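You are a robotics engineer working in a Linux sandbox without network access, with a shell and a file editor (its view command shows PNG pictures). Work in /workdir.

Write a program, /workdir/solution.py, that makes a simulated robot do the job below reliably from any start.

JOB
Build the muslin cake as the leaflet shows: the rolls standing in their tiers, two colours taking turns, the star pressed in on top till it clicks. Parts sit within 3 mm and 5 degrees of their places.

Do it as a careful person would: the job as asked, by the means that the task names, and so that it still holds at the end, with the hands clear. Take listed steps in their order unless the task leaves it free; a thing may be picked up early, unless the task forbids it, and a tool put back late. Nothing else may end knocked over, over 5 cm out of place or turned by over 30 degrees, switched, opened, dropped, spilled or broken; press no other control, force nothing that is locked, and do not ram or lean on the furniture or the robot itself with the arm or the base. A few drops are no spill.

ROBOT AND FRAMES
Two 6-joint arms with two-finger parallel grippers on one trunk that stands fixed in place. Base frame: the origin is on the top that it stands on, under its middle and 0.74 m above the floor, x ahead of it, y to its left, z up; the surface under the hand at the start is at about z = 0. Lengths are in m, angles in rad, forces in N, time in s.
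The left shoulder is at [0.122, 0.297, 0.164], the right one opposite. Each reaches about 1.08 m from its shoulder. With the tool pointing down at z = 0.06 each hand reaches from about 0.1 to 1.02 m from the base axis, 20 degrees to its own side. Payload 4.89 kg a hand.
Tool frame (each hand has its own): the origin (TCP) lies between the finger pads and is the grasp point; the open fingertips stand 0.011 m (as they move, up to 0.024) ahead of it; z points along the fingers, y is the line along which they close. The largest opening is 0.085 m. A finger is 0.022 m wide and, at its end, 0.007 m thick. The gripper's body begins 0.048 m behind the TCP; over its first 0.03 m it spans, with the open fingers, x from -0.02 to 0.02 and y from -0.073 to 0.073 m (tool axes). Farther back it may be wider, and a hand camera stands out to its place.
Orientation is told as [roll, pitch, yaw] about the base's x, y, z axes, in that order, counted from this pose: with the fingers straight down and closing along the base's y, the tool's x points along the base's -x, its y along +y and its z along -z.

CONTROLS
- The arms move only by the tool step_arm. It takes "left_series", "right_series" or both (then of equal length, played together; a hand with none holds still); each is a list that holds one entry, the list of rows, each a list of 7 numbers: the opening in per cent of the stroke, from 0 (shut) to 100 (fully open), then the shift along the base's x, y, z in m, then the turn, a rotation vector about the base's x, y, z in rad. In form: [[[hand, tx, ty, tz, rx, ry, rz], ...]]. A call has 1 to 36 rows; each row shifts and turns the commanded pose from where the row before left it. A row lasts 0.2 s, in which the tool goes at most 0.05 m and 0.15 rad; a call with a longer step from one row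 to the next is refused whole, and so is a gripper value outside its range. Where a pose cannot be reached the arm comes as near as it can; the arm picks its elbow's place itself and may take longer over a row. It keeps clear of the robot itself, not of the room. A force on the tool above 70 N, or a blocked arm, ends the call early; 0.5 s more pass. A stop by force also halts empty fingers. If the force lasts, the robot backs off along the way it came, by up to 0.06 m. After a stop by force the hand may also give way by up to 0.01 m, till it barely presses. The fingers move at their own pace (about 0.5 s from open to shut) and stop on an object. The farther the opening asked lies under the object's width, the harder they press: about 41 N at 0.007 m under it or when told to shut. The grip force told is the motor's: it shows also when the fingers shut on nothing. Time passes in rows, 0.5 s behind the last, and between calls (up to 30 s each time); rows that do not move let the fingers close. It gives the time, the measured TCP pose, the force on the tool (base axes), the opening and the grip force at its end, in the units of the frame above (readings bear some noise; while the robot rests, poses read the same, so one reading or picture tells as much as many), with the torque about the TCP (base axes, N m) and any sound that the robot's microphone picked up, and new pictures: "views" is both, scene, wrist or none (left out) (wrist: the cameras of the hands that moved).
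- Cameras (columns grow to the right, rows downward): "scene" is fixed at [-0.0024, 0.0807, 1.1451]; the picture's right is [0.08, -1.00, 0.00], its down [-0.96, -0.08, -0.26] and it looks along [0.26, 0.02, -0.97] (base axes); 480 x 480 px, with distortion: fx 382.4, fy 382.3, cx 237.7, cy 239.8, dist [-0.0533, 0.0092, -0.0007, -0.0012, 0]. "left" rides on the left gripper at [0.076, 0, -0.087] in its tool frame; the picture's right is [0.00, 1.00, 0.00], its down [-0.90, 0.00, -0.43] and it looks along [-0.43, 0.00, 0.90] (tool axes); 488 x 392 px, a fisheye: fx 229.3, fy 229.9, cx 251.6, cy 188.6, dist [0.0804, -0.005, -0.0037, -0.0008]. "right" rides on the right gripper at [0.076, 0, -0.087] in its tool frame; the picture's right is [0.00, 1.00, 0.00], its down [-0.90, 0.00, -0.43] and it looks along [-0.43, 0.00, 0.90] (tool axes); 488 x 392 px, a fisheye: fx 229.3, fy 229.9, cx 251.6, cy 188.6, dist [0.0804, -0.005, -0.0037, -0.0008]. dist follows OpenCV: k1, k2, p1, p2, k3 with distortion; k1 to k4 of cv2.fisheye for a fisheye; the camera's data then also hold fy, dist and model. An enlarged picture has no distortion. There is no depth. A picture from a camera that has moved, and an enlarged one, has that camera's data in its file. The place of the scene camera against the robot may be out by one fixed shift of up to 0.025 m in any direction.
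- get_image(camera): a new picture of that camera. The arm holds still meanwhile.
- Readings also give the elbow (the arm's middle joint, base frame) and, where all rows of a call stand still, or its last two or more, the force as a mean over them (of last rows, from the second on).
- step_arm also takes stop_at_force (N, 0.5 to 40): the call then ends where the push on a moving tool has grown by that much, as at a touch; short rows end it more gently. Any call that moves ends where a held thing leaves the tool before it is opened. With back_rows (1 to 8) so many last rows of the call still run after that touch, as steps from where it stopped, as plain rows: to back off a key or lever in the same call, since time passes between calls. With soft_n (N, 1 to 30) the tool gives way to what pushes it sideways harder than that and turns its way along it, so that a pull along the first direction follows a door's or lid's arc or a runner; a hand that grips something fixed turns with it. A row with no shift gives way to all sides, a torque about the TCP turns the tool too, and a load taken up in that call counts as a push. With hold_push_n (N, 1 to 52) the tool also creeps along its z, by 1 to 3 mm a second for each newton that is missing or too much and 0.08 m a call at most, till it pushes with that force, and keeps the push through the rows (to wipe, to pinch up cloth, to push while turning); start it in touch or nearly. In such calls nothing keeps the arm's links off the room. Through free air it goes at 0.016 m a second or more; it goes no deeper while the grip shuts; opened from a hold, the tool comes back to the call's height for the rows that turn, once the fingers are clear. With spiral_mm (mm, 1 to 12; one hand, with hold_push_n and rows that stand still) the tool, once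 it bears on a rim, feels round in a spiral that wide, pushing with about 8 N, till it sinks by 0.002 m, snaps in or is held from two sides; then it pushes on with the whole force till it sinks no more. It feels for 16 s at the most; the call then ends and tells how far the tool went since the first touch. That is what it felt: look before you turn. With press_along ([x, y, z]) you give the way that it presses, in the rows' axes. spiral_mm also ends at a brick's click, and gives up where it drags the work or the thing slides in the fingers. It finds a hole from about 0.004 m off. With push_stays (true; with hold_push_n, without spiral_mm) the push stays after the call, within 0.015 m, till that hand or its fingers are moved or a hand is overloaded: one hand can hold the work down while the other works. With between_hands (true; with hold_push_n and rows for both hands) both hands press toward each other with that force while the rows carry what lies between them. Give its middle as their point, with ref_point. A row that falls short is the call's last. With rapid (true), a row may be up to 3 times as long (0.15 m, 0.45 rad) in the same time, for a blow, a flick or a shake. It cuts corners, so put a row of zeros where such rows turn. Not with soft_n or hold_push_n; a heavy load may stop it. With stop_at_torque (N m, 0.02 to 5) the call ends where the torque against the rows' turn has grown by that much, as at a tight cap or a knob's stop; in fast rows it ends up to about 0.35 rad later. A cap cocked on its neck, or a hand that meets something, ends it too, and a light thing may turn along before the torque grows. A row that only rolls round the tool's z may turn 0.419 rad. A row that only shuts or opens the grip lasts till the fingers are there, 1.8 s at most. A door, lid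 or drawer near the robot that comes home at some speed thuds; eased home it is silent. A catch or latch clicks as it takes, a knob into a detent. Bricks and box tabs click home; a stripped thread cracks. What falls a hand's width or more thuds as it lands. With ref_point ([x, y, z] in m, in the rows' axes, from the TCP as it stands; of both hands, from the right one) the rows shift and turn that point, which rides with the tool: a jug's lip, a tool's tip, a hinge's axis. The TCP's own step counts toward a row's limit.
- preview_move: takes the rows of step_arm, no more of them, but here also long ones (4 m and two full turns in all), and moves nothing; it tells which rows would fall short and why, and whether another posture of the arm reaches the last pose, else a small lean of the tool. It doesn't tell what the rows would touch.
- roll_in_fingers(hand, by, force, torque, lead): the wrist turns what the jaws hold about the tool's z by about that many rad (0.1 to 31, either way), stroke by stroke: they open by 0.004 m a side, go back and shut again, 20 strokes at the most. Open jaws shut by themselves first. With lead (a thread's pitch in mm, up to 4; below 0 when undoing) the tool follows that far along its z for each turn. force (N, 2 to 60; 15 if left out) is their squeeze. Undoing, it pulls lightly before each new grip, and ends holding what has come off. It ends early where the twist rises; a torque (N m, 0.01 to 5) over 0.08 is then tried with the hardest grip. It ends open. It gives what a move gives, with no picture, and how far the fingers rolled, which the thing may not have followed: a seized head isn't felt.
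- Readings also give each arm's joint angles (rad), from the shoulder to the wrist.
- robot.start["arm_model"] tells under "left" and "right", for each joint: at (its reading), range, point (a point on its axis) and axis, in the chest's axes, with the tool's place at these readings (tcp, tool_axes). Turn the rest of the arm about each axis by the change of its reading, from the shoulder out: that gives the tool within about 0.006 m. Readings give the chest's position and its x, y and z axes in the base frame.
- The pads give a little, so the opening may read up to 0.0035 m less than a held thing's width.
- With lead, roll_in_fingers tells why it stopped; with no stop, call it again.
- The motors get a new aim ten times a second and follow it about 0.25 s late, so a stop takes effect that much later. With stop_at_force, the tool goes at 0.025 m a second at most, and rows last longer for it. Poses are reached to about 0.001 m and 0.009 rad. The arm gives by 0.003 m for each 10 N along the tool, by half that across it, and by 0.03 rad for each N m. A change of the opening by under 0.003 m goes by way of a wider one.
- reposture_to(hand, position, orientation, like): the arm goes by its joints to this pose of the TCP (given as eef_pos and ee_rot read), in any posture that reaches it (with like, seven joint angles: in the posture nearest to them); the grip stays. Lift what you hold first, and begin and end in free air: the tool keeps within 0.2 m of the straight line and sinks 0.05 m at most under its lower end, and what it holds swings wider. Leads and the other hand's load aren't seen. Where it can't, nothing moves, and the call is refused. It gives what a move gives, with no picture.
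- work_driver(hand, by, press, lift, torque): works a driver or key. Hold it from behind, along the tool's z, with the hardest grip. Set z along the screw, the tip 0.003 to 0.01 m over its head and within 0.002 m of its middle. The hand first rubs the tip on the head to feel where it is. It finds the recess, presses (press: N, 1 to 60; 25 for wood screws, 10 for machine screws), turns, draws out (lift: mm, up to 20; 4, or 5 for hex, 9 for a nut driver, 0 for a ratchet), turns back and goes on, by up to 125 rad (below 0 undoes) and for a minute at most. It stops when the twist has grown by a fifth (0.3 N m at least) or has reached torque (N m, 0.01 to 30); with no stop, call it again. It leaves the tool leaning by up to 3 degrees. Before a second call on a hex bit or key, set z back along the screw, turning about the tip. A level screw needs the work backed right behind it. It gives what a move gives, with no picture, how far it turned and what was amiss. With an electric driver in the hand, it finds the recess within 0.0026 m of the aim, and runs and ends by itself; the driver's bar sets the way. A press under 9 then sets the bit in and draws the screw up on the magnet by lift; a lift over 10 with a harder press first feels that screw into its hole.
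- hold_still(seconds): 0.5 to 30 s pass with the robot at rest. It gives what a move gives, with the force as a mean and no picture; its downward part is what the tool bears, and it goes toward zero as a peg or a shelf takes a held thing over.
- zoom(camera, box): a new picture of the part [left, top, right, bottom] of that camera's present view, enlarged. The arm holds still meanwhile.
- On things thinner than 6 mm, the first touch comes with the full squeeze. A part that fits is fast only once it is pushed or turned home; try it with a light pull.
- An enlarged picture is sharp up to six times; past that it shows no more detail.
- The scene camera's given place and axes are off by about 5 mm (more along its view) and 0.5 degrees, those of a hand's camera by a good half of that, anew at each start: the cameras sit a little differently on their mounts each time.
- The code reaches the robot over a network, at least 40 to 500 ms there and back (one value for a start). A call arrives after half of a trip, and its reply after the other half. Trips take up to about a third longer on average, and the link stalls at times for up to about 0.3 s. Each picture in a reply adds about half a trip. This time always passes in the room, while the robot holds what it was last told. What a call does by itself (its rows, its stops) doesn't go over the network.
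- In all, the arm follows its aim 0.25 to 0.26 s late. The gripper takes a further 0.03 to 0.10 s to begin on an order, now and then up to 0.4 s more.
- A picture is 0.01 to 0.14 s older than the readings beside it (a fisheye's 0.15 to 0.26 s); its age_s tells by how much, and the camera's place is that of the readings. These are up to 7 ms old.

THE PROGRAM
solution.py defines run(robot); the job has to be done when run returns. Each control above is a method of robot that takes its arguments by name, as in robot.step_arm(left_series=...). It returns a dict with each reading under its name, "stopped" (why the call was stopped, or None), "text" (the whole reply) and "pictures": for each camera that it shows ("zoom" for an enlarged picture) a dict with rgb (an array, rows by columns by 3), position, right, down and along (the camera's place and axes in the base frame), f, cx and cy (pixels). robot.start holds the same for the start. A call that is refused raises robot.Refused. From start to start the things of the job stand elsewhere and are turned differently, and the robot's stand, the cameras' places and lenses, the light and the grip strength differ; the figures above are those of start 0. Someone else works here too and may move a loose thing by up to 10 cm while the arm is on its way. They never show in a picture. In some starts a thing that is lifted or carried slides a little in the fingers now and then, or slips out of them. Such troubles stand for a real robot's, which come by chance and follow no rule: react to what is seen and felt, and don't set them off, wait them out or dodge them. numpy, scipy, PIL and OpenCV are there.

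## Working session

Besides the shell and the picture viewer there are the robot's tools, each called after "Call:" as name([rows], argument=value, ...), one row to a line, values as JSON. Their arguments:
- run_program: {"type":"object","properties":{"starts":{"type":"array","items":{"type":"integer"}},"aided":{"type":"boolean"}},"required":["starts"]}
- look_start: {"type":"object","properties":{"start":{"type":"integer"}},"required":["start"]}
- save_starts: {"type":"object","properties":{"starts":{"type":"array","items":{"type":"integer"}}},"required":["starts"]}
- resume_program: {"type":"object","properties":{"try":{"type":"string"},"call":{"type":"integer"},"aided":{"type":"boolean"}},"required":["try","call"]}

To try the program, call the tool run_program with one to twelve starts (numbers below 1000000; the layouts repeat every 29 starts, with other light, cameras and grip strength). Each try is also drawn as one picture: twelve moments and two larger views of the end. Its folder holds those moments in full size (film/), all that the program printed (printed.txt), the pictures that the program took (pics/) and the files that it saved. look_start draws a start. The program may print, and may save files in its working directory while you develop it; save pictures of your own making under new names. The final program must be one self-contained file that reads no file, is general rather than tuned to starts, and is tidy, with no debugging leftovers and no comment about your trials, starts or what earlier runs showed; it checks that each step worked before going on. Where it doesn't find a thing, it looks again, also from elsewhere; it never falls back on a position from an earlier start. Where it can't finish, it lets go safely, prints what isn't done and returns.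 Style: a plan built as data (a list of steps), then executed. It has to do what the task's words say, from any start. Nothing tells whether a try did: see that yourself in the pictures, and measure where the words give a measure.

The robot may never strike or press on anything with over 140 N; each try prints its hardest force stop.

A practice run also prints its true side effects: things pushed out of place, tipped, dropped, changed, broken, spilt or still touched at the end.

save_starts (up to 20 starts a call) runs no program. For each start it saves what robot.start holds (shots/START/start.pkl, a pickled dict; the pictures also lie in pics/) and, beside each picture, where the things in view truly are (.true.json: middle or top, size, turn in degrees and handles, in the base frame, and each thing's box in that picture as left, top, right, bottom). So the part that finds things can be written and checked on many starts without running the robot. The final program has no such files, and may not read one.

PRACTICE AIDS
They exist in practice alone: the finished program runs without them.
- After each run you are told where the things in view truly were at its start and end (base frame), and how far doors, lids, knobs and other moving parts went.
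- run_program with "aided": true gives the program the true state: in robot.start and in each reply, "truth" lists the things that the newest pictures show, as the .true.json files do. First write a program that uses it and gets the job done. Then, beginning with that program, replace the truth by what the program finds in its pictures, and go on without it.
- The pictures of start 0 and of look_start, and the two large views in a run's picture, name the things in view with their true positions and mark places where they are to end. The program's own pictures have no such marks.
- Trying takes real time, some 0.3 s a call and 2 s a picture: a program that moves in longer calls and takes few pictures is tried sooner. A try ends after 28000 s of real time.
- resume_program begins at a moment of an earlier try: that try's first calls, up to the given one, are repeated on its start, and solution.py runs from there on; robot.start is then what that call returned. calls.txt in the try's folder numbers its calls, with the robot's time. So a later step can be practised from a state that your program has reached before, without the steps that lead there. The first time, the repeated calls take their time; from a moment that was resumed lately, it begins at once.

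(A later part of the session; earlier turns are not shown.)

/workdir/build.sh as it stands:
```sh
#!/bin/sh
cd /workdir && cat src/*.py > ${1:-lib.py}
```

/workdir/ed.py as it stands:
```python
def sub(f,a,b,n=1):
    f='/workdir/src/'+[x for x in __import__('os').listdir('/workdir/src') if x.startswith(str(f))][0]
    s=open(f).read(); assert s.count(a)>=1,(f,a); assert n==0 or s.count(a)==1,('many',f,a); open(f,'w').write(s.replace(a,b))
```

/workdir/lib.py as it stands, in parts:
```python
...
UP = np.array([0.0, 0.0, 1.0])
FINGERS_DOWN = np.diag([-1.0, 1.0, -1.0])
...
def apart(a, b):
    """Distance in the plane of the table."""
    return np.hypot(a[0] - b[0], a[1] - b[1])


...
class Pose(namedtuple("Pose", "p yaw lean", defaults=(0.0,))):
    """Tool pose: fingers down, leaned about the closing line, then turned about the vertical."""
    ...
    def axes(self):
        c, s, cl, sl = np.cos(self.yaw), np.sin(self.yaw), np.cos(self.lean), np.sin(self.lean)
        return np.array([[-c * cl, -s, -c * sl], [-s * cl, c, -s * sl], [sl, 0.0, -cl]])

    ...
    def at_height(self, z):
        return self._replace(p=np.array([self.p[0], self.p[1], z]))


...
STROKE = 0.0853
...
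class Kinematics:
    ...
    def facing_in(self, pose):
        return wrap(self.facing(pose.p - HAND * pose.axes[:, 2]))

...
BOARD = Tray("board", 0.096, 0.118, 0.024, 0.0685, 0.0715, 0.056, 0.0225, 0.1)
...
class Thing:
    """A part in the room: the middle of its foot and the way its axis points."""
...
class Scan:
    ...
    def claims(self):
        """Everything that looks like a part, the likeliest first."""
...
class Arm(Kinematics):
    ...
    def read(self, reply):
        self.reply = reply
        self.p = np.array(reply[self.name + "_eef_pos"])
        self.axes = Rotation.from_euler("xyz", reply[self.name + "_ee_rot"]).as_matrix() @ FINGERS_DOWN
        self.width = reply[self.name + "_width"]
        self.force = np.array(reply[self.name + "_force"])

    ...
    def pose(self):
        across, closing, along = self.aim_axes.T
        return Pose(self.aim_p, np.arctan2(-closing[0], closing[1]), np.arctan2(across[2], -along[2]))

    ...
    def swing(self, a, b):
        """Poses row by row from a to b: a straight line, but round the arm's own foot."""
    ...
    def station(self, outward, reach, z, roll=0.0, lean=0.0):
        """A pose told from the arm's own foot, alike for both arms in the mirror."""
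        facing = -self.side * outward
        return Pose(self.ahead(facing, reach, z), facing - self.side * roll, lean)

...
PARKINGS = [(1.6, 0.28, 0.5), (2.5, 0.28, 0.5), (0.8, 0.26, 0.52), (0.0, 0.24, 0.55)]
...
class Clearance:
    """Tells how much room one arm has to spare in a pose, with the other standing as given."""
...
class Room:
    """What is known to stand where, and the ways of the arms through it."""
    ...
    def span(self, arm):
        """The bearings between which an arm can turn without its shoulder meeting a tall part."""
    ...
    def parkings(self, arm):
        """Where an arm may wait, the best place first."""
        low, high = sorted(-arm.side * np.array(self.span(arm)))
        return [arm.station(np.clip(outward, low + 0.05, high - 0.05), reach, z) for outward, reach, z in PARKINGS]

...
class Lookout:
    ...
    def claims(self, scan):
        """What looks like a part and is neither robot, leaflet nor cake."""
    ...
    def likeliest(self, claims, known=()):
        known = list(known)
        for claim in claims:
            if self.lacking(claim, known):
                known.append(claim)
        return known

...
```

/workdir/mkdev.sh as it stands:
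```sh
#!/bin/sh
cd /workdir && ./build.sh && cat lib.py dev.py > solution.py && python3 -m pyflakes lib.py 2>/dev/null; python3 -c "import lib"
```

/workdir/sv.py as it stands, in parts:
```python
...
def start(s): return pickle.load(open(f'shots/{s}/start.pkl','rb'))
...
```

```bash
cd /workdir; cut -c1-200 runs/011_start2/log.txt | grep -v "pic " | head -70; echo; cut -c1-200 runs/011_start4/log.txt | grep -v "pic " | head -24
```

```text
== look round the arms' feet clock 0.0 0.0 cpu 0 wall 0
    mv 2 l 8 P([448.7, 211.9, 330.0],-0.18,-0.70) err [1.1, -0.6, 0.4] [-1, 0, -3] F [-0.7, -0.1, 0.0] w 85.4   
    mv 5 l 5 P([330.7, 233.7, 330.0],-0.18,-0.60) err [0.6, 1.6, 0.5] [0, -2, 2] F [-0.3, -0.8, 0.1] w 85.4   
    mv 8 l 5 P([271.7, 244.6, 330.0],-0.18,-0.20) err [-1.0, 0.7, -0.3] [-4, -5, -3] F [-0.4, 0.4, -0.4] w 85.4   
    mv 11 r 8 P([449.6, -213.8, 330.0],0.18,-0.70) err [-1.7, -1.0, 0.1] [-2, 0, 0] F [0.6, 0.4, 0.2] w 85.4   
    mv 14 r 5 P([331.5, -235.1, 330.0],0.18,-0.60) err [0.3, -2.2, 0.4] [1, -5, 2] F [-0.2, -0.3, -0.3] w 85.4   
    mv 17 r 5 P([272.5, -245.7, 330.0],0.18,-0.20) err [0.4, -0.7, 0.2] [1, -4, 4] F [-0.2, 0.1, 1.1] w 85.4   
loose
   <blue muslin [250.0, 247.4, 0.0] ax[0.0, 0.0] s0.81>
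   <star [195.0, 397.4, 0.0] ax[0.0, 0.0] s0.62>
   <blue muslin [285.0, 349.9, 0.0] ax[0.0, 0.0] s0.59>
   <white muslin [307.5, 524.9, 0.0] ax[0.0, 0.0] s0.47>
   <white muslin [307.5, 579.9, 0.0] ax[0.0, 0.0] s0.41>
   <white muslin [307.5, 634.9, 0.0] ax[0.0, 0.0] s0.38>
   <blue muslin [307.5, 259.9, 0.0] ax[0.0, 0.0] s0.36>
   <pink sock [167.5, -257.6, 0.0] ax[0.0, 0.0] s0.84>
   <pink sock [222.5, -212.6, 0.0] ax[0.0, 0.0] s0.84>
   <green face cloth [247.5, -267.6, 0.0] ax[0.0, 0.0] s0.82>
   <green face cloth [307.5, -190.1, 0.0] ax[0.0, 0.0] s0.69>
   <pink sock [307.5, -340.1, 0.0] ax[0.0, 0.0] s0.69>
   <yellow face cloth [120.0, -201.6, 16.5] ax[0.0, 57.3] s0.57>
   <pink sock [307.5, -447.6, 0.0] ax[0.0, 0.0] s0.43>
   <board [285.0, -535.1, 0.0] ax[0.0, 0.0] s0.29>
leaflets [] 0
== find the board and the parts clock 9.9 24.2 cpu 6 wall 32
    mv 20 l 18 P([317.7, 592.9, 500.0],1.04,0.00) err [-0.4, 1.2, 0.2] [-4, -3, 1] F [0.0, 1.3, -0.2] w 85.4   
    mv 22 r 22 P([185.8, -703.9, 500.0],-1.60,0.00) err [-1.4, 2.0, -0.2] [5, -2, 1] F [0.5, 0.2, 0.7] w 85.4   
    mv 25 l 19 P([442.9, 768.2, 330.0],2.50,-0.30) err [1.4, 1.4, -0.6] [1, -2, 0] F [0.2, -0.4, 0.1] w 85.4   
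    mv 29 l 10 P([480.6, 452.2, 330.0],1.90,-0.30) err [-1.5, -2.8, 0.3] [3, 3, 2] F [-0.5, -0.2, 0.0] w 85.4   
    mv 33 l 14 P([416.1, 425.0, 330.0],0.40,0.35) err [0.3, 0.7, 0.8] [-5, 1, 2] F [0.0, 0.4, -0.4] w 85.4   
    mv 37 l 17 P([425.4, 209.1, 330.0],-1.70,0.70) err [1.4, -1.0, 2.0] [0, 0, 2] F [-0.2, 0.5, -0.8] w 85.4   
    mv 41 l 9 P([376.2, 140.7, 330.0],-1.90,-0.30) err [-0.3, 0.8, 1.1] [1, -4, 4] F [-0.3, -0.8, -0.8] w 85.4   
    mv 45 l 9 P([109.3, 95.1, 330.0],-1.00,-0.30) err [1.3, 1.5, -1.5] [-2, -4, -3] F [0.3, 0.2, -0.6] w 85.4   
    mv 49 l 7 P([116.3, -94.7, 330.0],-1.20,-0.30) err [-1.3, -0.9, 0.1] [5, 0, -1] F [0.1, 0.2, 1.0] w 85.4   
    mv 52 l 28 P([317.3, 593.5, 500.0],1.04,0.00) err [-1.3, 0.1, -0.6] [-3, -2, -5] F [-0.7, -0.4, -0.1] w 85.4   
    mv 55 r 18 P([122.3, -742.7, 330.0],-0.30,0.35) err [-1.4, -1.0, -1.5] [-3, 2, -1] F [0.2, 0.3, -0.5] w 85.4   
    mv 59 r 7 P([122.3, -742.7, 330.0],-0.30,-0.30) err [-0.3, 0.4, 0.8] [1, 5, 3] F [0.0, -0.7, -1.1] w 85.4   
    mv 63 r 9 P([366.1, -837.6, 330.0],0.30,-0.30) err [-0.6, 0.4, -0.3] [-3, 2, 1] F [0.2, 0.0, -0.2] w 85.4   
    mv 67 r 15 P([366.1, -837.6, 330.0],-1.20,0.70) err [-0.2, -1.2, 0.7] [-2, 4, -4] F [-0.1, -0.8, -0.4] w 85.4   
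    mv 71 r 14 P([442.9, -768.4, 330.0],-2.50,-0.30) err [-0.2, -0.3, 0.9] [-1, 2, 3] F [0.6, -0.4, -1.2] w 85.4   
    mv 75 r 10 P([480.6, -452.4, 330.0],-1.90,-0.30) err [-0.8, -2.2, -1.7] [-3, -4, 2] F [0.1, 0.0, -0.3] w 85.4   
    mv 79 r 14 P([416.1, -425.2, 330.0],-0.40,0.35) err [0.6, 0.3, -0.2] [-1, -8, 3] F [-0.5, 0.4, -0.3] w 85.4   
    mv 83 r 17 P([425.4, -209.3, 330.0],1.70,0.70) err [-0.0, -0.4, 0.8] [0, 2, 1] F [-0.6, -0.3, -0.4] w 85.4   
    mv 87 r 9 P([376.2, -140.9, 330.0],1.90,-0.30) err [0.6, 0.9, -0.3] [2, 1, -3] F [0.7, -0.3, 0.2] w 85.4   
    mv 91 r 9 P([109.3, -95.3, 330.0],1.00,-0.30) err [1.9, 2.1, 0.1] [-2, -7, 2] F [-0.2, -0.1, -0.8] w 85.4   
    mv 95 r 7 P([116.3, 94.5, 330.0],1.20,-0.30) err [-0.2, -0.9, -1.3] [-5, -3, -2] F [0.9, -0.6, 0.4] w 85.4   
!! SETBACK ('the right arm has no free way',)
!! SETBACK ('the right arm has no free way',)
!! SETBACK ('the right arm has no free way',)
loose
   <blue muslin [250.0, 247.4, 0.0] ax[0.0, 0.0] s0.81>
   <star [195.0, 397.4, 0.0] ax[0.0, 0.0] s0.62>
   <blue muslin [285.0, 349.9, 0.0] ax[0.0, 0.0] s0.59>
   <white muslin [307.5, 524.9, 0.0] ax[0.0, 0.0] s0.47>
   <white muslin [307.5, 579.9, 0.0] ax[0.0, 0.0] s0.41>
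   <white muslin [307.5, 634.9, 0.0] ax[0.0, 0.0] s0.38>
   <blue muslin [307.5, 259.9, 0.0] ax[0.0, 0.0] s0.36>
   <pink sock [167.5, -257.6, 0.0] ax[0.0, 0.0] s0.84>
   <pink sock [222.5, -212.6, 0.0] ax[0.0, 0.0] s0.84>
   <green face cloth [247.5, -267.6, 0.0] ax[0.0, 0.0] s0.82>
   <green face cloth [307.5, -190.1, 0.0] ax[0.0, 0.0] s0.69>
   <pink sock [307.5, -340.1, 0.0] ax[0.0, 0.0] s0.69>
   <yellow face cloth [120.0, -201.6, 16.5] ax[0.0, 57.3] s0.57>
   <pink sock [307.5, -447.6, 0.0] ax[0.0, 0.0] s0.43>
   <board [285.0, -535.1, 0.0] ax[0.0, 0.0] s0.29>
leaflets [] 0
end cpu 10 wall 137

== look round the arms' feet clock 0.0 0.0 cpu 0 wall 0
    mv 2 l 12 P([330.9, 72.5, 330.0],-0.60,-0.70) err [-0.4, 0.1, -0.2] [2, 0, -3] F [0.1, 0.2, -0.1] w 85.2   
    mv 5 l 5 P([231.8, 140.2, 330.0],-0.60,-0.60) err [-0.0, -0.6, 0.3] [1, -3, 0] F [-0.4, -0.3, -1.0] w 85.2   
    mv 8 l 5 P([182.3, 174.1, 330.0],-0.60,-0.20) err [-0.0, 0.0, -0.2] [1, 1, -2] F [-0.6, 0.4, -0.7] w 85.2   
    mv 11 r 9 P([499.1, -457.9, 330.0],-0.40,-0.70) err [-0.7, 0.3, -0.5] [2, -3, -3] F [0.4, 1.0, -0.6] w 85.1   
    mv 14 r 5 P([388.4, -411.7, 330.0],-0.40,-0.60) err [-0.2, -0.0, 0.0] [-4, -3, -4] F [0.1, 0.6, -0.6] w 85.1   
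    mv 17 r 5 P([333.0, -388.6, 330.0],-0.40,-0.20) err [-0.2, -0.1, 0.2] [2, 0, -3] F [0.0, 0.6, 0.4] w 85.1   
loose
   <blue muslin [232.4, 402.7, 0.0] ax[0.0, 0.0] s0.66>
   <white muslin [297.4, 492.7, 0.0] ax[0.0, 0.0] s0.49>
   <white muslin [28.4, 133.3, 22.0] ax[9.9, 56.4] s0.49>
   <white muslin [257.4, 170.2, 0.0] ax[0.0, 0.0] s0.44>
   <pink sock [242.4, -412.3, 0.0] ax[0.0, 0.0] s0.82>
   <pink sock [257.4, -194.8, 0.0] ax[0.0, 0.0] s0.68>
   <pink sock [307.4, -267.3, 0.0] ax[0.0, 0.0] s0.47>
   <board [287.4, -592.3, 0.0] ax[0.0, 0.0] s0.31>
leaflets [] 0
== find the board and the parts clock 8.7 20.6 cpu 6 wall 31
    mv 20 l 25 P([185.7, 704.0, 500.0],1.60,0.00) err [-0.7, 0.7, 0.6] [0, 0, -3] F [-0.4, 0.7, 0.1] w 85.2   
    mv 22 r 17 P([185.7, -703.6, 500.0],-1.60,0.00) err [-0.9, 0.4, -0.1] [3, -2, 1] F [-0.5, 0.4, -0.6] w 85.1   
    mv 25 l 18 P([122.2, 742.8, 330.0],0.30,0.35) err [-0.1, 0.4, -0.4] [-1, -2, 1] F [0.7, 0.1, 0.2] w 85.2   
    mv 29 l 7 P([122.2, 742.8, 330.0],0.30,-0.30) err [0.1, 0.8, 0.1] [6, 2, -1] F [0.6, 0.5, -0.3] w 85.2   
    mv 33 l 9 P([366.0, 837.7, 330.0],-0.30,-0.30) err [0.7, -0.1, 0.2] [-3, 1, -1] F [-0.9, -0.1, 0.3] w 85.2   
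    mv 37 l 15 P([366.0, 837.7, 330.0],1.20,0.70) err [0.5, 0.4, 0.6] [2, 1, -3] F [-0.3, 0.7, 0.0] w 85.2   
```

```bash
cd /workdir && cat > fake.py <<'E'
from sv import *
class Fake:
    class Refused(Exception): pass
    def __init__(s,n):
        s.start=start(n); s.st=dict(s.start); s.calls=0; s.t=0
    def put(s,name,pose):
        s.st[name+'_eef_pos']=pose.p; s.st[name+'_ee_rot']=Rotation.from_matrix(pose.axes@FINGERS_DOWN).as_euler('xyz')
    def step_arm(s,**k):
        s.calls+=1
        for name in('left','right'):
            for row in k.get(name+'_series',[[]])[0]:
                s.t+=.2
                s.st[name+'_eef_pos']=np.add(s.st[name+'_eef_pos'],row[1:4])
                s.st[name+'_ee_rot']=(Rotation.from_rotvec(row[4:])*Rotation.from_euler('xyz',s.st[name+'_ee_rot'])).as_euler('xyz')
                s.st[name+'_width']=row[0]/100*STROKE
        return dict(s.st,stopped=None,text='')
    def preview_move(s,**k): s.calls+=1; return dict(text='ok')
def setpose(arm,pose):
    arm.robot.put(arm.name,pose); arm.read(dict(arm.robot.st,stopped=None)); arm.aim_p,arm.aim_axes=arm.p,arm.axes
E
cat > t_a.py <<'E'
from fake import *
R=Room(Fake(4)); L,A=R.arms
R.loose=[Thing(BOARD,'wood',np.array([.287,-.592,0]),UP)]
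setpose(L,L.station(*PARKINGS[0])); setpose(A,Pose(np.array([.1163,.0945,.33]),1.2,-.3))
print(R.span(A),R.parkings(A)[0],R.wall)
C=Clearance(R,A)
for p in A.swing(A.pose.at_height(.5),R.parkings(A)[0]): print(np.round(p.p,2),round(A.facing_in(p),2),round(C(p),3))
E
python3 t_a.py; grep -v "pic " runs/011_start4/log.txt | cut -c1-150 | sed -n '38,90p'
```

```text
[np.float64(-3.1604820030697955), np.float64(3.159517996930192)] Pose(p=array([ 0.185667  , -0.70359334,  0.5       ]), yaw=np.float64(-1.6), lean=0.0) 0.66
[0.12 0.08 0.5 ] 1.18 0.044
[0.12 0.04 0.5 ] 1.14 0.081
[0.12 0.   0.5 ] 1.09 0.119
[ 0.13 -0.04  0.5 ] 1.02 0.147
[ 0.13 -0.08  0.5 ] 0.94 0.158
[ 0.13 -0.11  0.5 ] 0.84 0.175
[ 0.16 -0.14  0.5 ] 0.7 0.208
[ 0.2  -0.15  0.5 ] 0.59 0.245
[ 0.23 -0.17  0.5 ] 0.47 0.26
[ 0.26 -0.19  0.5 ] 0.35 0.259
[ 0.28 -0.22  0.5 ] 0.22 0.233
[ 0.31 -0.25  0.5 ] 0.1 0.2
[ 0.33 -0.28  0.5 ] -0.02 0.171
[ 0.34 -0.32  0.5 ] -0.14 0.145
[ 0.35 -0.35  0.5 ] -0.26 0.125
[ 0.36 -0.39  0.5 ] -0.38 0.112
[ 0.36 -0.43  0.5 ] -0.51 0.109
[ 0.36 -0.47  0.5 ] -0.63 0.116
[ 0.35 -0.5   0.5 ] -0.75 0.132
[ 0.34 -0.54  0.5 ] -0.88 0.152
[ 0.32 -0.57  0.5 ] -1.0 0.168
[ 0.3 -0.6  0.5] -1.13 0.177
[ 0.27 -0.63  0.5 ] -1.25 0.165
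[ 0.24 -0.66  0.5 ] -1.38 0.151
[ 0.21 -0.68  0.5 ] -1.5 0.139
[ 0.19 -0.69  0.5 ] -1.58 0.131
[ 0.19 -0.7   0.5 ] -1.6 0.129
    mv 91 r 10 P([480.5, -452.1, 330.0],-1.90,-0.30) err [-0.1, -0.4, 0.2] [-1, 4, -3] F [0.0, -0.1, -0.3] w 85.1   
    mv 95 r 14 P([416.0, -424.9, 330.0],-0.40,0.35) err [0.3, 0.3, 0.8] [0, -7, -1] F [-0.2, -1.1, 1.2] w 85.1   
    mv 99 r 17 P([425.3, -209.0, 330.0],1.70,0.70) err [-0.0, 0.4, -0.2] [-4, 5, 0] F [0.1, 0.0, 0.4] w 85.1   
    mv 103 r 9 P([376.1, -140.6, 330.0],1.90,-0.30) err [0.4, -0.2, 0.4] [2, -5, 1] F [0.9, -0.5, -0.1] w 85.1   
    mv 107 r 9 P([109.2, -95.0, 330.0],1.00,-0.30) err [0.1, -1.1, -0.3] [-1, -2, -5] F [-0.8, -0.1, 0.5] w 85.1   
    mv 111 r 7 P([116.2, 94.8, 330.0],1.20,-0.30) err [0.3, 0.2, -0.1] [-3, -4, 2] F [-0.3, 0.3, 0.2] w 85.1   
    mv 114 r 33 P([185.7, -703.6, 500.0],-1.60,0.00) err [0.5, -0.5, 0.3] [-2, 2, -4] F [0.2, 0.8, 0.3] w 85.1   
    mv 117 l 27 P([420.0, 193.3, 193.2],1.57,0.10) err [1.1, -0.0, -0.0] [1, 5, 5] F [0.0, 0.4, 0.1] w 85.2   
    mv 121 l 26 P([420.0, 186.1, 194.5],-1.57,-0.25) err [0.5, 0.3, 0.5] [-5, -2, 4] F [-0.1, -0.7, -0.5] w 85.2   
    mv 125 l 14 P([420.0, 40.2, 137.3],4.71,0.80) err [1.1, 0.7, 0.5] [-1, -3, 5] F [0.1, -0.2, -0.2] w 85.2   
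    mv 129 l 13 P([297.7, 162.5, 137.3],-3.14,0.80) err [0.9, -0.1, 0.5] [-3, -1, 0] F [-0.5, 0.1, 0.0] w 85.2   
    mv 133 l 14 P([443.6, 162.5, 194.5],-3.14,-0.25) err [0.6, -0.0, 0.5] [0, -4, 6] F [-0.5, -1.0, -0.2] w 85.2   
  fit_tray <wide tier [420.0, 162.5, 0.0] ax[0.0, 0.0] s1.18> -> <wide tier [417.4, 155.4, 1.2] ax[-0.2, 0.2] s0.99> 0.2s
  fit_tray <wide tier [420.0, 162.5, 0.0] ax[0.0, 0.0] s1.18> -> <wide tier [422.7, 161.4, 0.2] ax[-0.3, -0.3] s1.00> 0.2s
  fit_tray <wide tier [420.0, 162.5, 0.0] ax[0.0, 0.0] s1.18> -> <wide tier [422.8, 159.1, 3.2] ax[-0.4, -0.2] s0.98> 0.4s
  fit_tray <wide tier [420.0, 162.5, 0.0] ax[0.0, 0.0] s1.18> -> <wide tier [421.4, 155.5, 2.9] ax[-0.5, 0.1] s1.00> 0.3s
  fit_tray <wide tier [420.0, 162.5, 0.0] ax[0.0, 0.0] s1.18> -> <wide tier [423.5, 155.5, 0.9] ax[-0.7, 0.1] s1.00> 0.3s
  fit_mount <wide tier [420.0, 162.5, 0.0] ax[0.0, 0.0] s1.18> -> ([-2.0, -0.0, 1.8, -8.2, -2.8, 0.4], 0.3156910466092433) 1.9s
    mv 137 l 46 P([185.7, 704.0, 500.0],1.60,0.00) err [0.0, 1.1, 0.1] [-3, 2, 0] F [0.4, 0.5, -0.3] w 85.2   
    mv 140 r 35 P([420.0, 131.7, 193.2],4.71,0.10) err [1.5, 0.6, 0.4] [3, -2, -5] F [1.1, 0.5, -0.6] w 85.1   
    mv 144 r 26 P([420.0, 138.9, 194.5],1.57,-0.25) err [0.9, 0.3, 0.0] [1, 0, -5] F [-0.6, -0.3, -0.3] w 85.1   
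    mv 149 r 44 P([297.7, 162.5, 137.3],3.14,0.80) err [1.1, 0.3, -0.2] [0, 3, -4] F [-0.4, -0.4, -0.9] w 85.1   
    mv 154 r 54 P([443.6, 162.5, 194.5],3.14,-0.25) err [0.0, 0.3, -0.3] [-5, -2, -2] F [-0.8, 0.5, -0.5] w 85.1   
    mv 159 r 44 P([358.9, 56.6, 137.3],4.19,0.80) err [0.6, -0.5, -0.6] [4, 0, -6] F [0.6, 0.2, 0.8] w 85.1   
  fit_tray <wide tier [420.0, 162.5, 0.0] ax[0.0, 0.0] s1.18> -> <wide tier [419.9, 158.4, 0.2] ax[-0.3, -0.3] s0.99> 0.2s
  fit_tray <wide tier [420.0, 162.5, 0.0] ax[0.0, 0.0] s1.18> -> <wide tier [420.0, 157.5, 0.6] ax[-0.3, 0.4] s0.97> 0.2s
  fit_tray <wide tier [420.0, 162.5, 0.0] ax[0.0, 0.0] s1.18> -> <wide tier [419.9, 158.4, 0.4] ax[-0.4, -0.2] s1.00> 0.2s
  fit_tray <wide tier [420.0, 162.5, 0.0] ax[0.0, 0.0] s1.18> -> <wide tier [420.9, 158.3, 0.6] ax[-0.9, -0.0] s0.98> 0.2s
  fit_tray <wide tier [420.0, 162.5, 0.0] ax[0.0, 0.0] s1.18> -> <wide tier [419.3, 158.2, 0.7] ax[-0.2, -0.4] s0.97> 0.2s
  fit_mount <wide tier [420.0, 162.5, 0.0] ax[0.0, 0.0] s1.18> -> ([-0.1, -2.1, 0.1, -8.3, 2.0, -4.5], 0.3667547836240137) 1.1s
    mv 163 r 22 P([148.2, 127.5, 181.7],0.00,-0.25) err [0.9, -0.2, 0.6] [0, -1, -7] F [-0.2, -0.3, 0.0] w 85.1   
    mv 167 r 25 P([166.8, 127.5, 181.7],3.14,-0.25) err [0.6, -0.7, -0.3] [2, 1, -4] F [0.1, 0.2, -0.4] w 85.1   
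  fit_star <star [157.5, 127.5, 0.0] ax[0.0, 0.0] s0.68> -> <star [158.0, 127.4, 0.0] ax[0.0, 0.0] s0.93> 0.9s
!! SETBACK ('the right arm has no free way',)
    mv 169 r 1 P([166.8, 127.5, 181.7],3.14,-0.25) err [0.6, -0.7, -0.3] [2, 1, -7] F [-1.2, 0.1, 0.2] w 85.1   
    mv 170 r 14 P([181.7, 127.5, 239.8],3.14,-0.25) err [1.0, 0.1, 0.7] [2, 1, -7] F [0.2, 0.6, 0.4] w 85.1 stop_at_force   
!! SETBACK ('the right arm has no free way',)
    mv 171 r 1 P([181.7, 127.5, 239.8],3.14,-0.25) err [1.0, 0.1, 0.6] [2, 1, -7] F [-0.3, 0.3, 0.1] w 85.1   
    mv 172 r 14 P([196.5, 127.5, 298.0],3.14,-0.25) err [0.8, -0.1, 0.3] [2, -1, -7] F [0.4, 0.2, 0.8] w 85.1 stop_at_force   
!! SETBACK ('the right arm has no free way',)
loose
   <wide tier [420.0, 160.0, 0.0] ax[0.0, 0.0] s1.37>
   <board [285.0, -47.5, 0.0] ax[0.0, 0.0] s1.36>
   <narrow tier [415.0, -237.5, 0.0] ax[0.0, 0.0] s1.29>
   <blue muslin [90.0, 95.0, 0.0] ax[0.0, 0.0] s0.84>
   <green face cloth [477.5, -432.5, 0.0] ax[0.0, 0.0] s0.81>
   <blue muslin [237.5, 400.0, 0.0] ax[0.0, 0.0] s0.78>
   <pink sock [360.0, -560.0, 0.0] ax[0.0, 0.0] s0.77>
   <blue muslin [517.5, 312.5, 0.0] ax[0.0, 0.0] s0.77>
   <yellow face cloth [407.5, -357.5, 0.0] ax[0.0, 0.0] s0.76>
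   <pink sock [317.5, -260.0, 0.0] ax[0.0, 0.0] s0.75>
   <yellow face cloth [115.0, -115.0, 0.0] ax[0.0, 0.0] s0.74>
   <pink sock [257.5, -192.5, 0.0] ax[0.0, 0.0] s0.72>
```

```bash
cd /workdir && python3 - <<'E'
from ed import sub
sub(70,'''            room.loose = self.likeliest([claim for claim in self.claims(scan) if claim.score > 0.25], room.loose)''',
'''            room.loose = self.likeliest([claim for claim in self.claims(scan) if claim.score > 0.25
                                         and apart(claim.middle, arm.base) < 0.2], room.loose)''')
sub(60,'PARKINGS = [(1.6, 0.28, 0.5),','PARKINGS = [(1.6, 0.42, 0.42),')
sub(60,'''        lowest = max(start.p[2], goal.p[2])
        for via in ([], [(0.0, 0.38)], [(0.8, 0.36)], [(-0.6, 0.42)]):
            for z in np.arange(lowest, max(lowest + 0.01, 0.46), 0.03):
''','''        low, high = sorted((start.p[2], goal.p[2]))
        heights = [*np.arange(high, max(high + 0.01, 0.46), 0.03), *np.arange(high - 0.05, min(low, 0.25), -0.05)]
        for via in ([], [(0.0, 0.38)], [(0.8, 0.36)], [(-0.6, 0.42)]):
            for z in heights:
''')
sub(60,'''yield (up if z > start.p[2] + 1e-3 else []) + across_way + (down if z > goal.p[2] + 1e-3 else [])''',
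'''yield up * (abs(z - start.p[2]) > 1e-3) + across_way + down * (abs(z - goal.p[2]) > 1e-3)''')
sub(60,'''yield up * (abs(z - start.p[2]) > 1e-3) + across_way + down * (abs(z - goal.p[2]) > 1e-3)''',
'''yield (up if abs(z - start.p[2]) > 1e-3 else []) + across_way + (down if abs(z - goal.p[2]) > 1e-3 else [])''')
E
./mkdev.sh; grep -v "pic " runs/011_start4/log.txt | cut -c1-150 | sed -n '91,110p'
```

```text
   <pink sock [187.5, -190.0, 0.0] ax[0.0, 0.0] s0.72>
   <green face cloth [327.5, -475.0, 0.0] ax[0.0, 0.0] s0.72>
   <pink sock [245.0, -412.5, 0.0] ax[0.0, 0.0] s0.71>
   <yellow face cloth [200.0, -257.5, 0.0] ax[0.0, 0.0] s0.71>
   <green face cloth [40.0, -222.5, 0.0] ax[0.0, 0.0] s0.69>
   <star [157.5, 127.5, 0.0] ax[0.0, 0.0] s0.68>
   <white muslin [37.5, 177.5, 0.0] ax[0.0, 0.0] s0.68>
   <white muslin [302.5, 230.0, 0.0] ax[0.0, 0.0] s0.58>
   <white muslin [285.0, 140.0, 0.0] ax[0.0, 0.0] s0.52>
leaflets [array([ 0.48      , -1.184     ,  0.37723202]), array([ 0.505     , -0.088     ,  0.30401355]), array([ 0.48      , -0.76      ,  0.16401827
end cpu 88 wall 310
```

Call:
run_program(starts=[4,2,12])

```text
start 4: the program ran to its end; ended at 460 s after 273 calls; force stops 0; side effects: cake roll02 is still touched; picture: runs/012_start4/film.png
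truly, at the start (base frame, m): cake board middle [0.284, -0.05, 0.059], turned -88.0 degrees; rolled muslin middle [0.089, 0.095, 0.038], turned -152.0 degrees; rolled muslin middle [0.305, 0.229, 0.038], turned 171.0 degrees; rolled muslin middle [0.52, 0.311, 0.038], turned 127.0 degrees; rolled muslin middle [0.031, 0.177, 0.038], turned 41.0 degrees; rolled muslin middle [0.236, 0.402, 0.038], turned -87.0 degrees; rolled muslin middle [0.283, 0.141, 0.038], turned 3.0 degrees; wide cake tier middle [0.42, 0.158, 0.04], turned -91.0 degrees; rolled face cloth middle [0.41, -0.358, 0.029], turned 26.0 degrees; rolled face cloth middle [0.038, -0.227, 0.029], turned 173.0 degrees; rolled face cloth middle [0.114, -0.116, 0.029], turned -43.0 degrees; rolled face cloth middle [0.48, -0.434, 0.029], turned 19.0 degrees; rolled face cloth middle [0.2, -0.26, 0.029], turned -72.0 degrees; rolled face cloth middle [0.328, -0.475, 0.029], turned 85.0 degrees; narrow cake tier middle [0.415, -0.239, 0.025], turned 1.0 degrees; rolled sock middle [0.318, -0.26, 0.022], turned 22.0 degrees
truly, at the end (base frame, m): cake board middle [0.284, -0.05, 0.059], turned -88.0 degrees; rolled muslin middle [0.332, -0.049, 0.062], turned -154.0 degrees; rolled muslin middle [0.305, 0.229, 0.038], turned 171.0 degrees; rolled muslin middle [0.501, 0.341, 0.106], turned 127.0 degrees; rolled muslin middle [0.031, 0.177, 0.038], turned 41.0 degrees; rolled muslin middle [0.236, 0.402, 0.038], turned -87.0 degrees; rolled muslin middle [0.307, -0.009, 0.062], turned 0.0 degrees; wide cake tier middle [0.42, 0.158, 0.04], turned -91.0 degrees; rolled face cloth middle [0.41, -0.358, 0.029], turned 26.0 degrees; rolled face cloth middle [0.038, -0.227, 0.029], turned 173.0 degrees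; rolled face cloth middle [0.114, -0.116, 0.029], turned -43.0 degrees; rolled face cloth middle [0.48, -0.434, 0.029], turned 19.0 degrees; rolled face cloth middle [0.2, -0.26, 0.029], turned -72.0 degrees; rolled face cloth middle [0.328, -0.475, 0.029], turned 85.0 degrees; narrow cake tier middle [0.415, -0.239, 0.025], turned 1.0 degrees; rolled sock middle [0.318, -0.26, 0.022], turned 22.0 degrees
stand muslin 3 (blue) in the board: the right arm has no free way
stand muslin 3 (blue) in the board: the right arm has no free way
stand muslin 3 (blue) in the board: the right arm has no free way
Not done: stand muslin 3 (blue) in the board; stand muslin 4 (white) in the board; stand muslin 5 (blue) in the board; stand muslin 6 (white) in the board; put the wide tier on the peg; stand face cloth 1 (yellow) in the wide tier; stand face cloth 2 (green) in the wide tier; stand face cloth 3 (yellow) in the wide tier; stand face cloth 4 (green) in the wide tier; stand face cloth 5 (yellow) in the wide tier; stand face cloth 6 (green) in the wide tier; put the narrow tier on the peg; stand sock 1 (pink) in the narrow tier; stand sock 2 (pink) in the narrow tier; stand sock 3 (pink) in the narrow tier; stand sock 4 (pink) in the narrow tier; stand sock 5 (pink) in the narrow tier; press the star in; take the hands clear

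start 2: the program ran to its end; ended at 1784 s after 1008 calls; force stops 0; side effects: none; picture: runs/012_start2/film.png
truly, at the start (base frame, m): cake board middle [0.32, -0.03, 0.059], turned -90.0 degrees; rolled muslin middle [0.293, 0.356, 0.038], turned -51.0 degrees; rolled muslin middle [0.076, 0.154, 0.038], turned -71.0 degrees; rolled muslin middle [0.34, 0.26, 0.038], turned -80.0 degrees; rolled muslin middle [0.221, 0.118, 0.038], turned -35.0 degrees; rolled muslin middle [0.256, 0.247, 0.038], turned -116.0 degrees; rolled muslin middle [0.479, -0.029, 0.038], turned 157.0 degrees; wide cake tier middle [0.443, 0.202, 0.04], turned -88.0 degrees; rolled face cloth middle [0.169, -0.048, 0.029], turned 15.0 degrees; rolled face cloth middle [0.25, -0.268, 0.029], turned 155.0 degrees; rolled face cloth middle [0.115, -0.183, 0.029], turned -43.0 degrees; rolled face cloth middle [0.31, -0.189, 0.029], turned -23.0 degrees; rolled face cloth middle [0.431, -0.242, 0.029], turned -57.0 degrees; rolled face cloth middle [0.379, -0.161, 0.029], turned -86.0 degrees; narrow cake tier middle [0.531, -0.354, 0.025], turned 4.0 degrees; rolled sock middle [0.313, -0.349, 0.022], turned 12.0 degrees
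truly, at the end (base frame, m): cake board middle [0.319, -0.028, 0.059], turned -90.0 degrees; rolled muslin middle [0.296, -0.069, 0.062], turned -39.0 degrees; rolled muslin middle [0.342, -0.068, 0.062], turned -71.0 degrees; rolled muslin middle [0.295, 0.012, 0.062], turned -89.0 degrees; rolled muslin middle [0.341, 0.011, 0.062], turned -37.0 degrees; rolled muslin middle [0.366, -0.027, 0.062], turned -120.0 degrees; rolled muslin middle [0.272, -0.03, 0.062], turned 150.0 degrees; wide cake tier middle [0.318, -0.028, 0.141], turned -80.0 degrees; rolled face cloth middle [0.354, -0.021, 0.134], turned 23.0 degrees; rolled face cloth middle [0.34, -0.057, 0.134], turned 160.0 degrees; rolled face cloth middle [0.303, -0.06, 0.134], turned -26.0 degrees; rolled face cloth middle [0.284, -0.033, 0.134], turned -22.0 degrees; rolled face cloth middle [0.298, -0.001, 0.134], turned -54.0 degrees; rolled face cloth middle [0.332, 0.005, 0.134], turned -80.0 degrees; narrow cake tier middle [0.318, -0.028, 0.189], turned 2.0 degrees; rolled sock middle [0.313, -0.349, 0.022], turned 12.0 degrees
stand muslin 1 (blue) in the board: the blue muslin did not go down into its place
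stand muslin 1 (blue) in the board: the blue muslin did not go down into its place
stand muslin 2 (white) in the board: the white muslin did not go down into its place
follow
    try: return _follow(self,poses,**o)
                ~~~~~~~^^^^^^^^^^^^^^^^
  File "solution.py", line 779, in follow
    self.read(self.robot.step_arm(**self.rows(part), **options))
              ~~~~~~~~~~~~~~~~~~~^^^^^^^^^^^^^^^^^^^^^^^^^^^^^^
  File "solution.py", line 1708, in g
    NCALL[0]+=1; r=f(**k)
                   ~^^^^^
    return self._answer()
           ~~~~~~~~~~~~^^
Refused: row 9 steps farther than a row can; nothing moved

start 12: the program ran to its end; ended at 781 s after 489 calls; force stops 0; side effects: cake roll02 is still touched; picture: runs/012_start12/film.png
truly, at the start (base frame, m): cake board middle [0.422, -0.067, 0.059], turned 96.0 degrees; rolled muslin middle [0.293, 0.405, 0.038], turned 40.0 degrees; rolled muslin middle [0.088, 0.191, 0.038], turned 110.0 degrees; rolled muslin middle [0.253, 0.296, 0.038], turned 81.0 degrees; rolled muslin middle [0.358, 0.1, 0.038], turned -102.0 degrees; rolled muslin middle [0.173, -0.041, 0.038], turned 150.0 degrees; rolled muslin middle [0.396, 0.448, 0.038], turned 155.0 degrees; wide cake tier middle [0.588, 0.292, 0.04], turned -61.0 degrees; rolled face cloth middle [0.221, -0.358, 0.029], turned -98.0 degrees; rolled face cloth middle [0.383, -0.384, 0.029], turned 110.0 degrees; rolled face cloth middle [0.364, -0.445, 0.029], turned -86.0 degrees; rolled face cloth middle [0.409, -0.506, 0.029], turned 91.0 degrees; rolled face cloth middle [0.251, -0.093, 0.029], turned -46.0 degrees; rolled face cloth middle [0.355, -0.217, 0.029], turned 19.0 degrees; narrow cake tier middle [0.45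, -0.262, 0.025], turned 15.0 degrees; rolled sock middle [0.315, -0.364, 0.022], turned -86.0 degrees
truly, at the end (base frame, m): cake board middle [0.424, -0.07, 0.059], turned 97.0 degrees; rolled muslin middle [0.293, 0.405, 0.038], turned 40.0 degrees; rolled muslin middle [0.088, 0.191, 0.038], turned 110.0 degrees; rolled muslin middle [0.403, -0.03, 0.074], turned 88.0 degrees; rolled muslin middle [0.447, -0.028, 0.062], turned -103.0 degrees; rolled muslin middle [0.469, -0.066, 0.062], turned 150.0 degrees; rolled muslin middle [0.396, 0.448, 0.038], turned 155.0 degrees; wide cake tier middle [0.588, 0.292, 0.04], turned -61.0 degrees; rolled face cloth middle [0.221, -0.358, 0.029], turned -98.0 degrees; rolled face cloth middle [0.383, -0.384, 0.029], turned 110.0 degrees; rolled face cloth middle [0.364, -0.445, 0.029], turned -86.0 degrees; rolled face cloth middle [0.409, -0.506, 0.029], turned 91.0 degrees; rolled face cloth middle [0.251, -0.093, 0.029], turned -46.0 degrees; rolled face cloth middle [0.355, -0.217, 0.029], turned 19.0 degrees; narrow cake tier middle [0.45, -0.262, 0.025], turned 15.0 degrees; rolled sock middle [0.315, -0.364, 0.022], turned -86.0 degrees
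stand muslin 3 (blue) in the board: the blue muslin did not go down into its place
stand muslin 3 (blue) in the board: the blue muslin did not go down into its place
stand muslin 3 (blue) in the board: the blue muslin did not go down into its place
Not done: stand muslin 3 (blue) in the board; stand muslin 4 (white) in the board; stand muslin 5 (blue) in the board; stand muslin 6 (white) in the board; put the wide tier on the peg; stand face cloth 1 (yellow) in the wide tier; stand face cloth 2 (green) in the wide tier; stand face cloth 3 (yellow) in the wide tier; stand face cloth 4 (green) in the wide tier; stand face cloth 5 (yellow) in the wide tier; stand face cloth 6 (green) in the wide tier; put the narrow tier on the peg; stand sock 1 (pink) in the narrow tier; stand sock 2 (pink) in the narrow tier; stand sock 3 (pink) in the narrow tier; stand sock 4 (pink) in the narrow tier; stand sock 5 (pink) in the narrow tier; press the star in; take the hands clear
```

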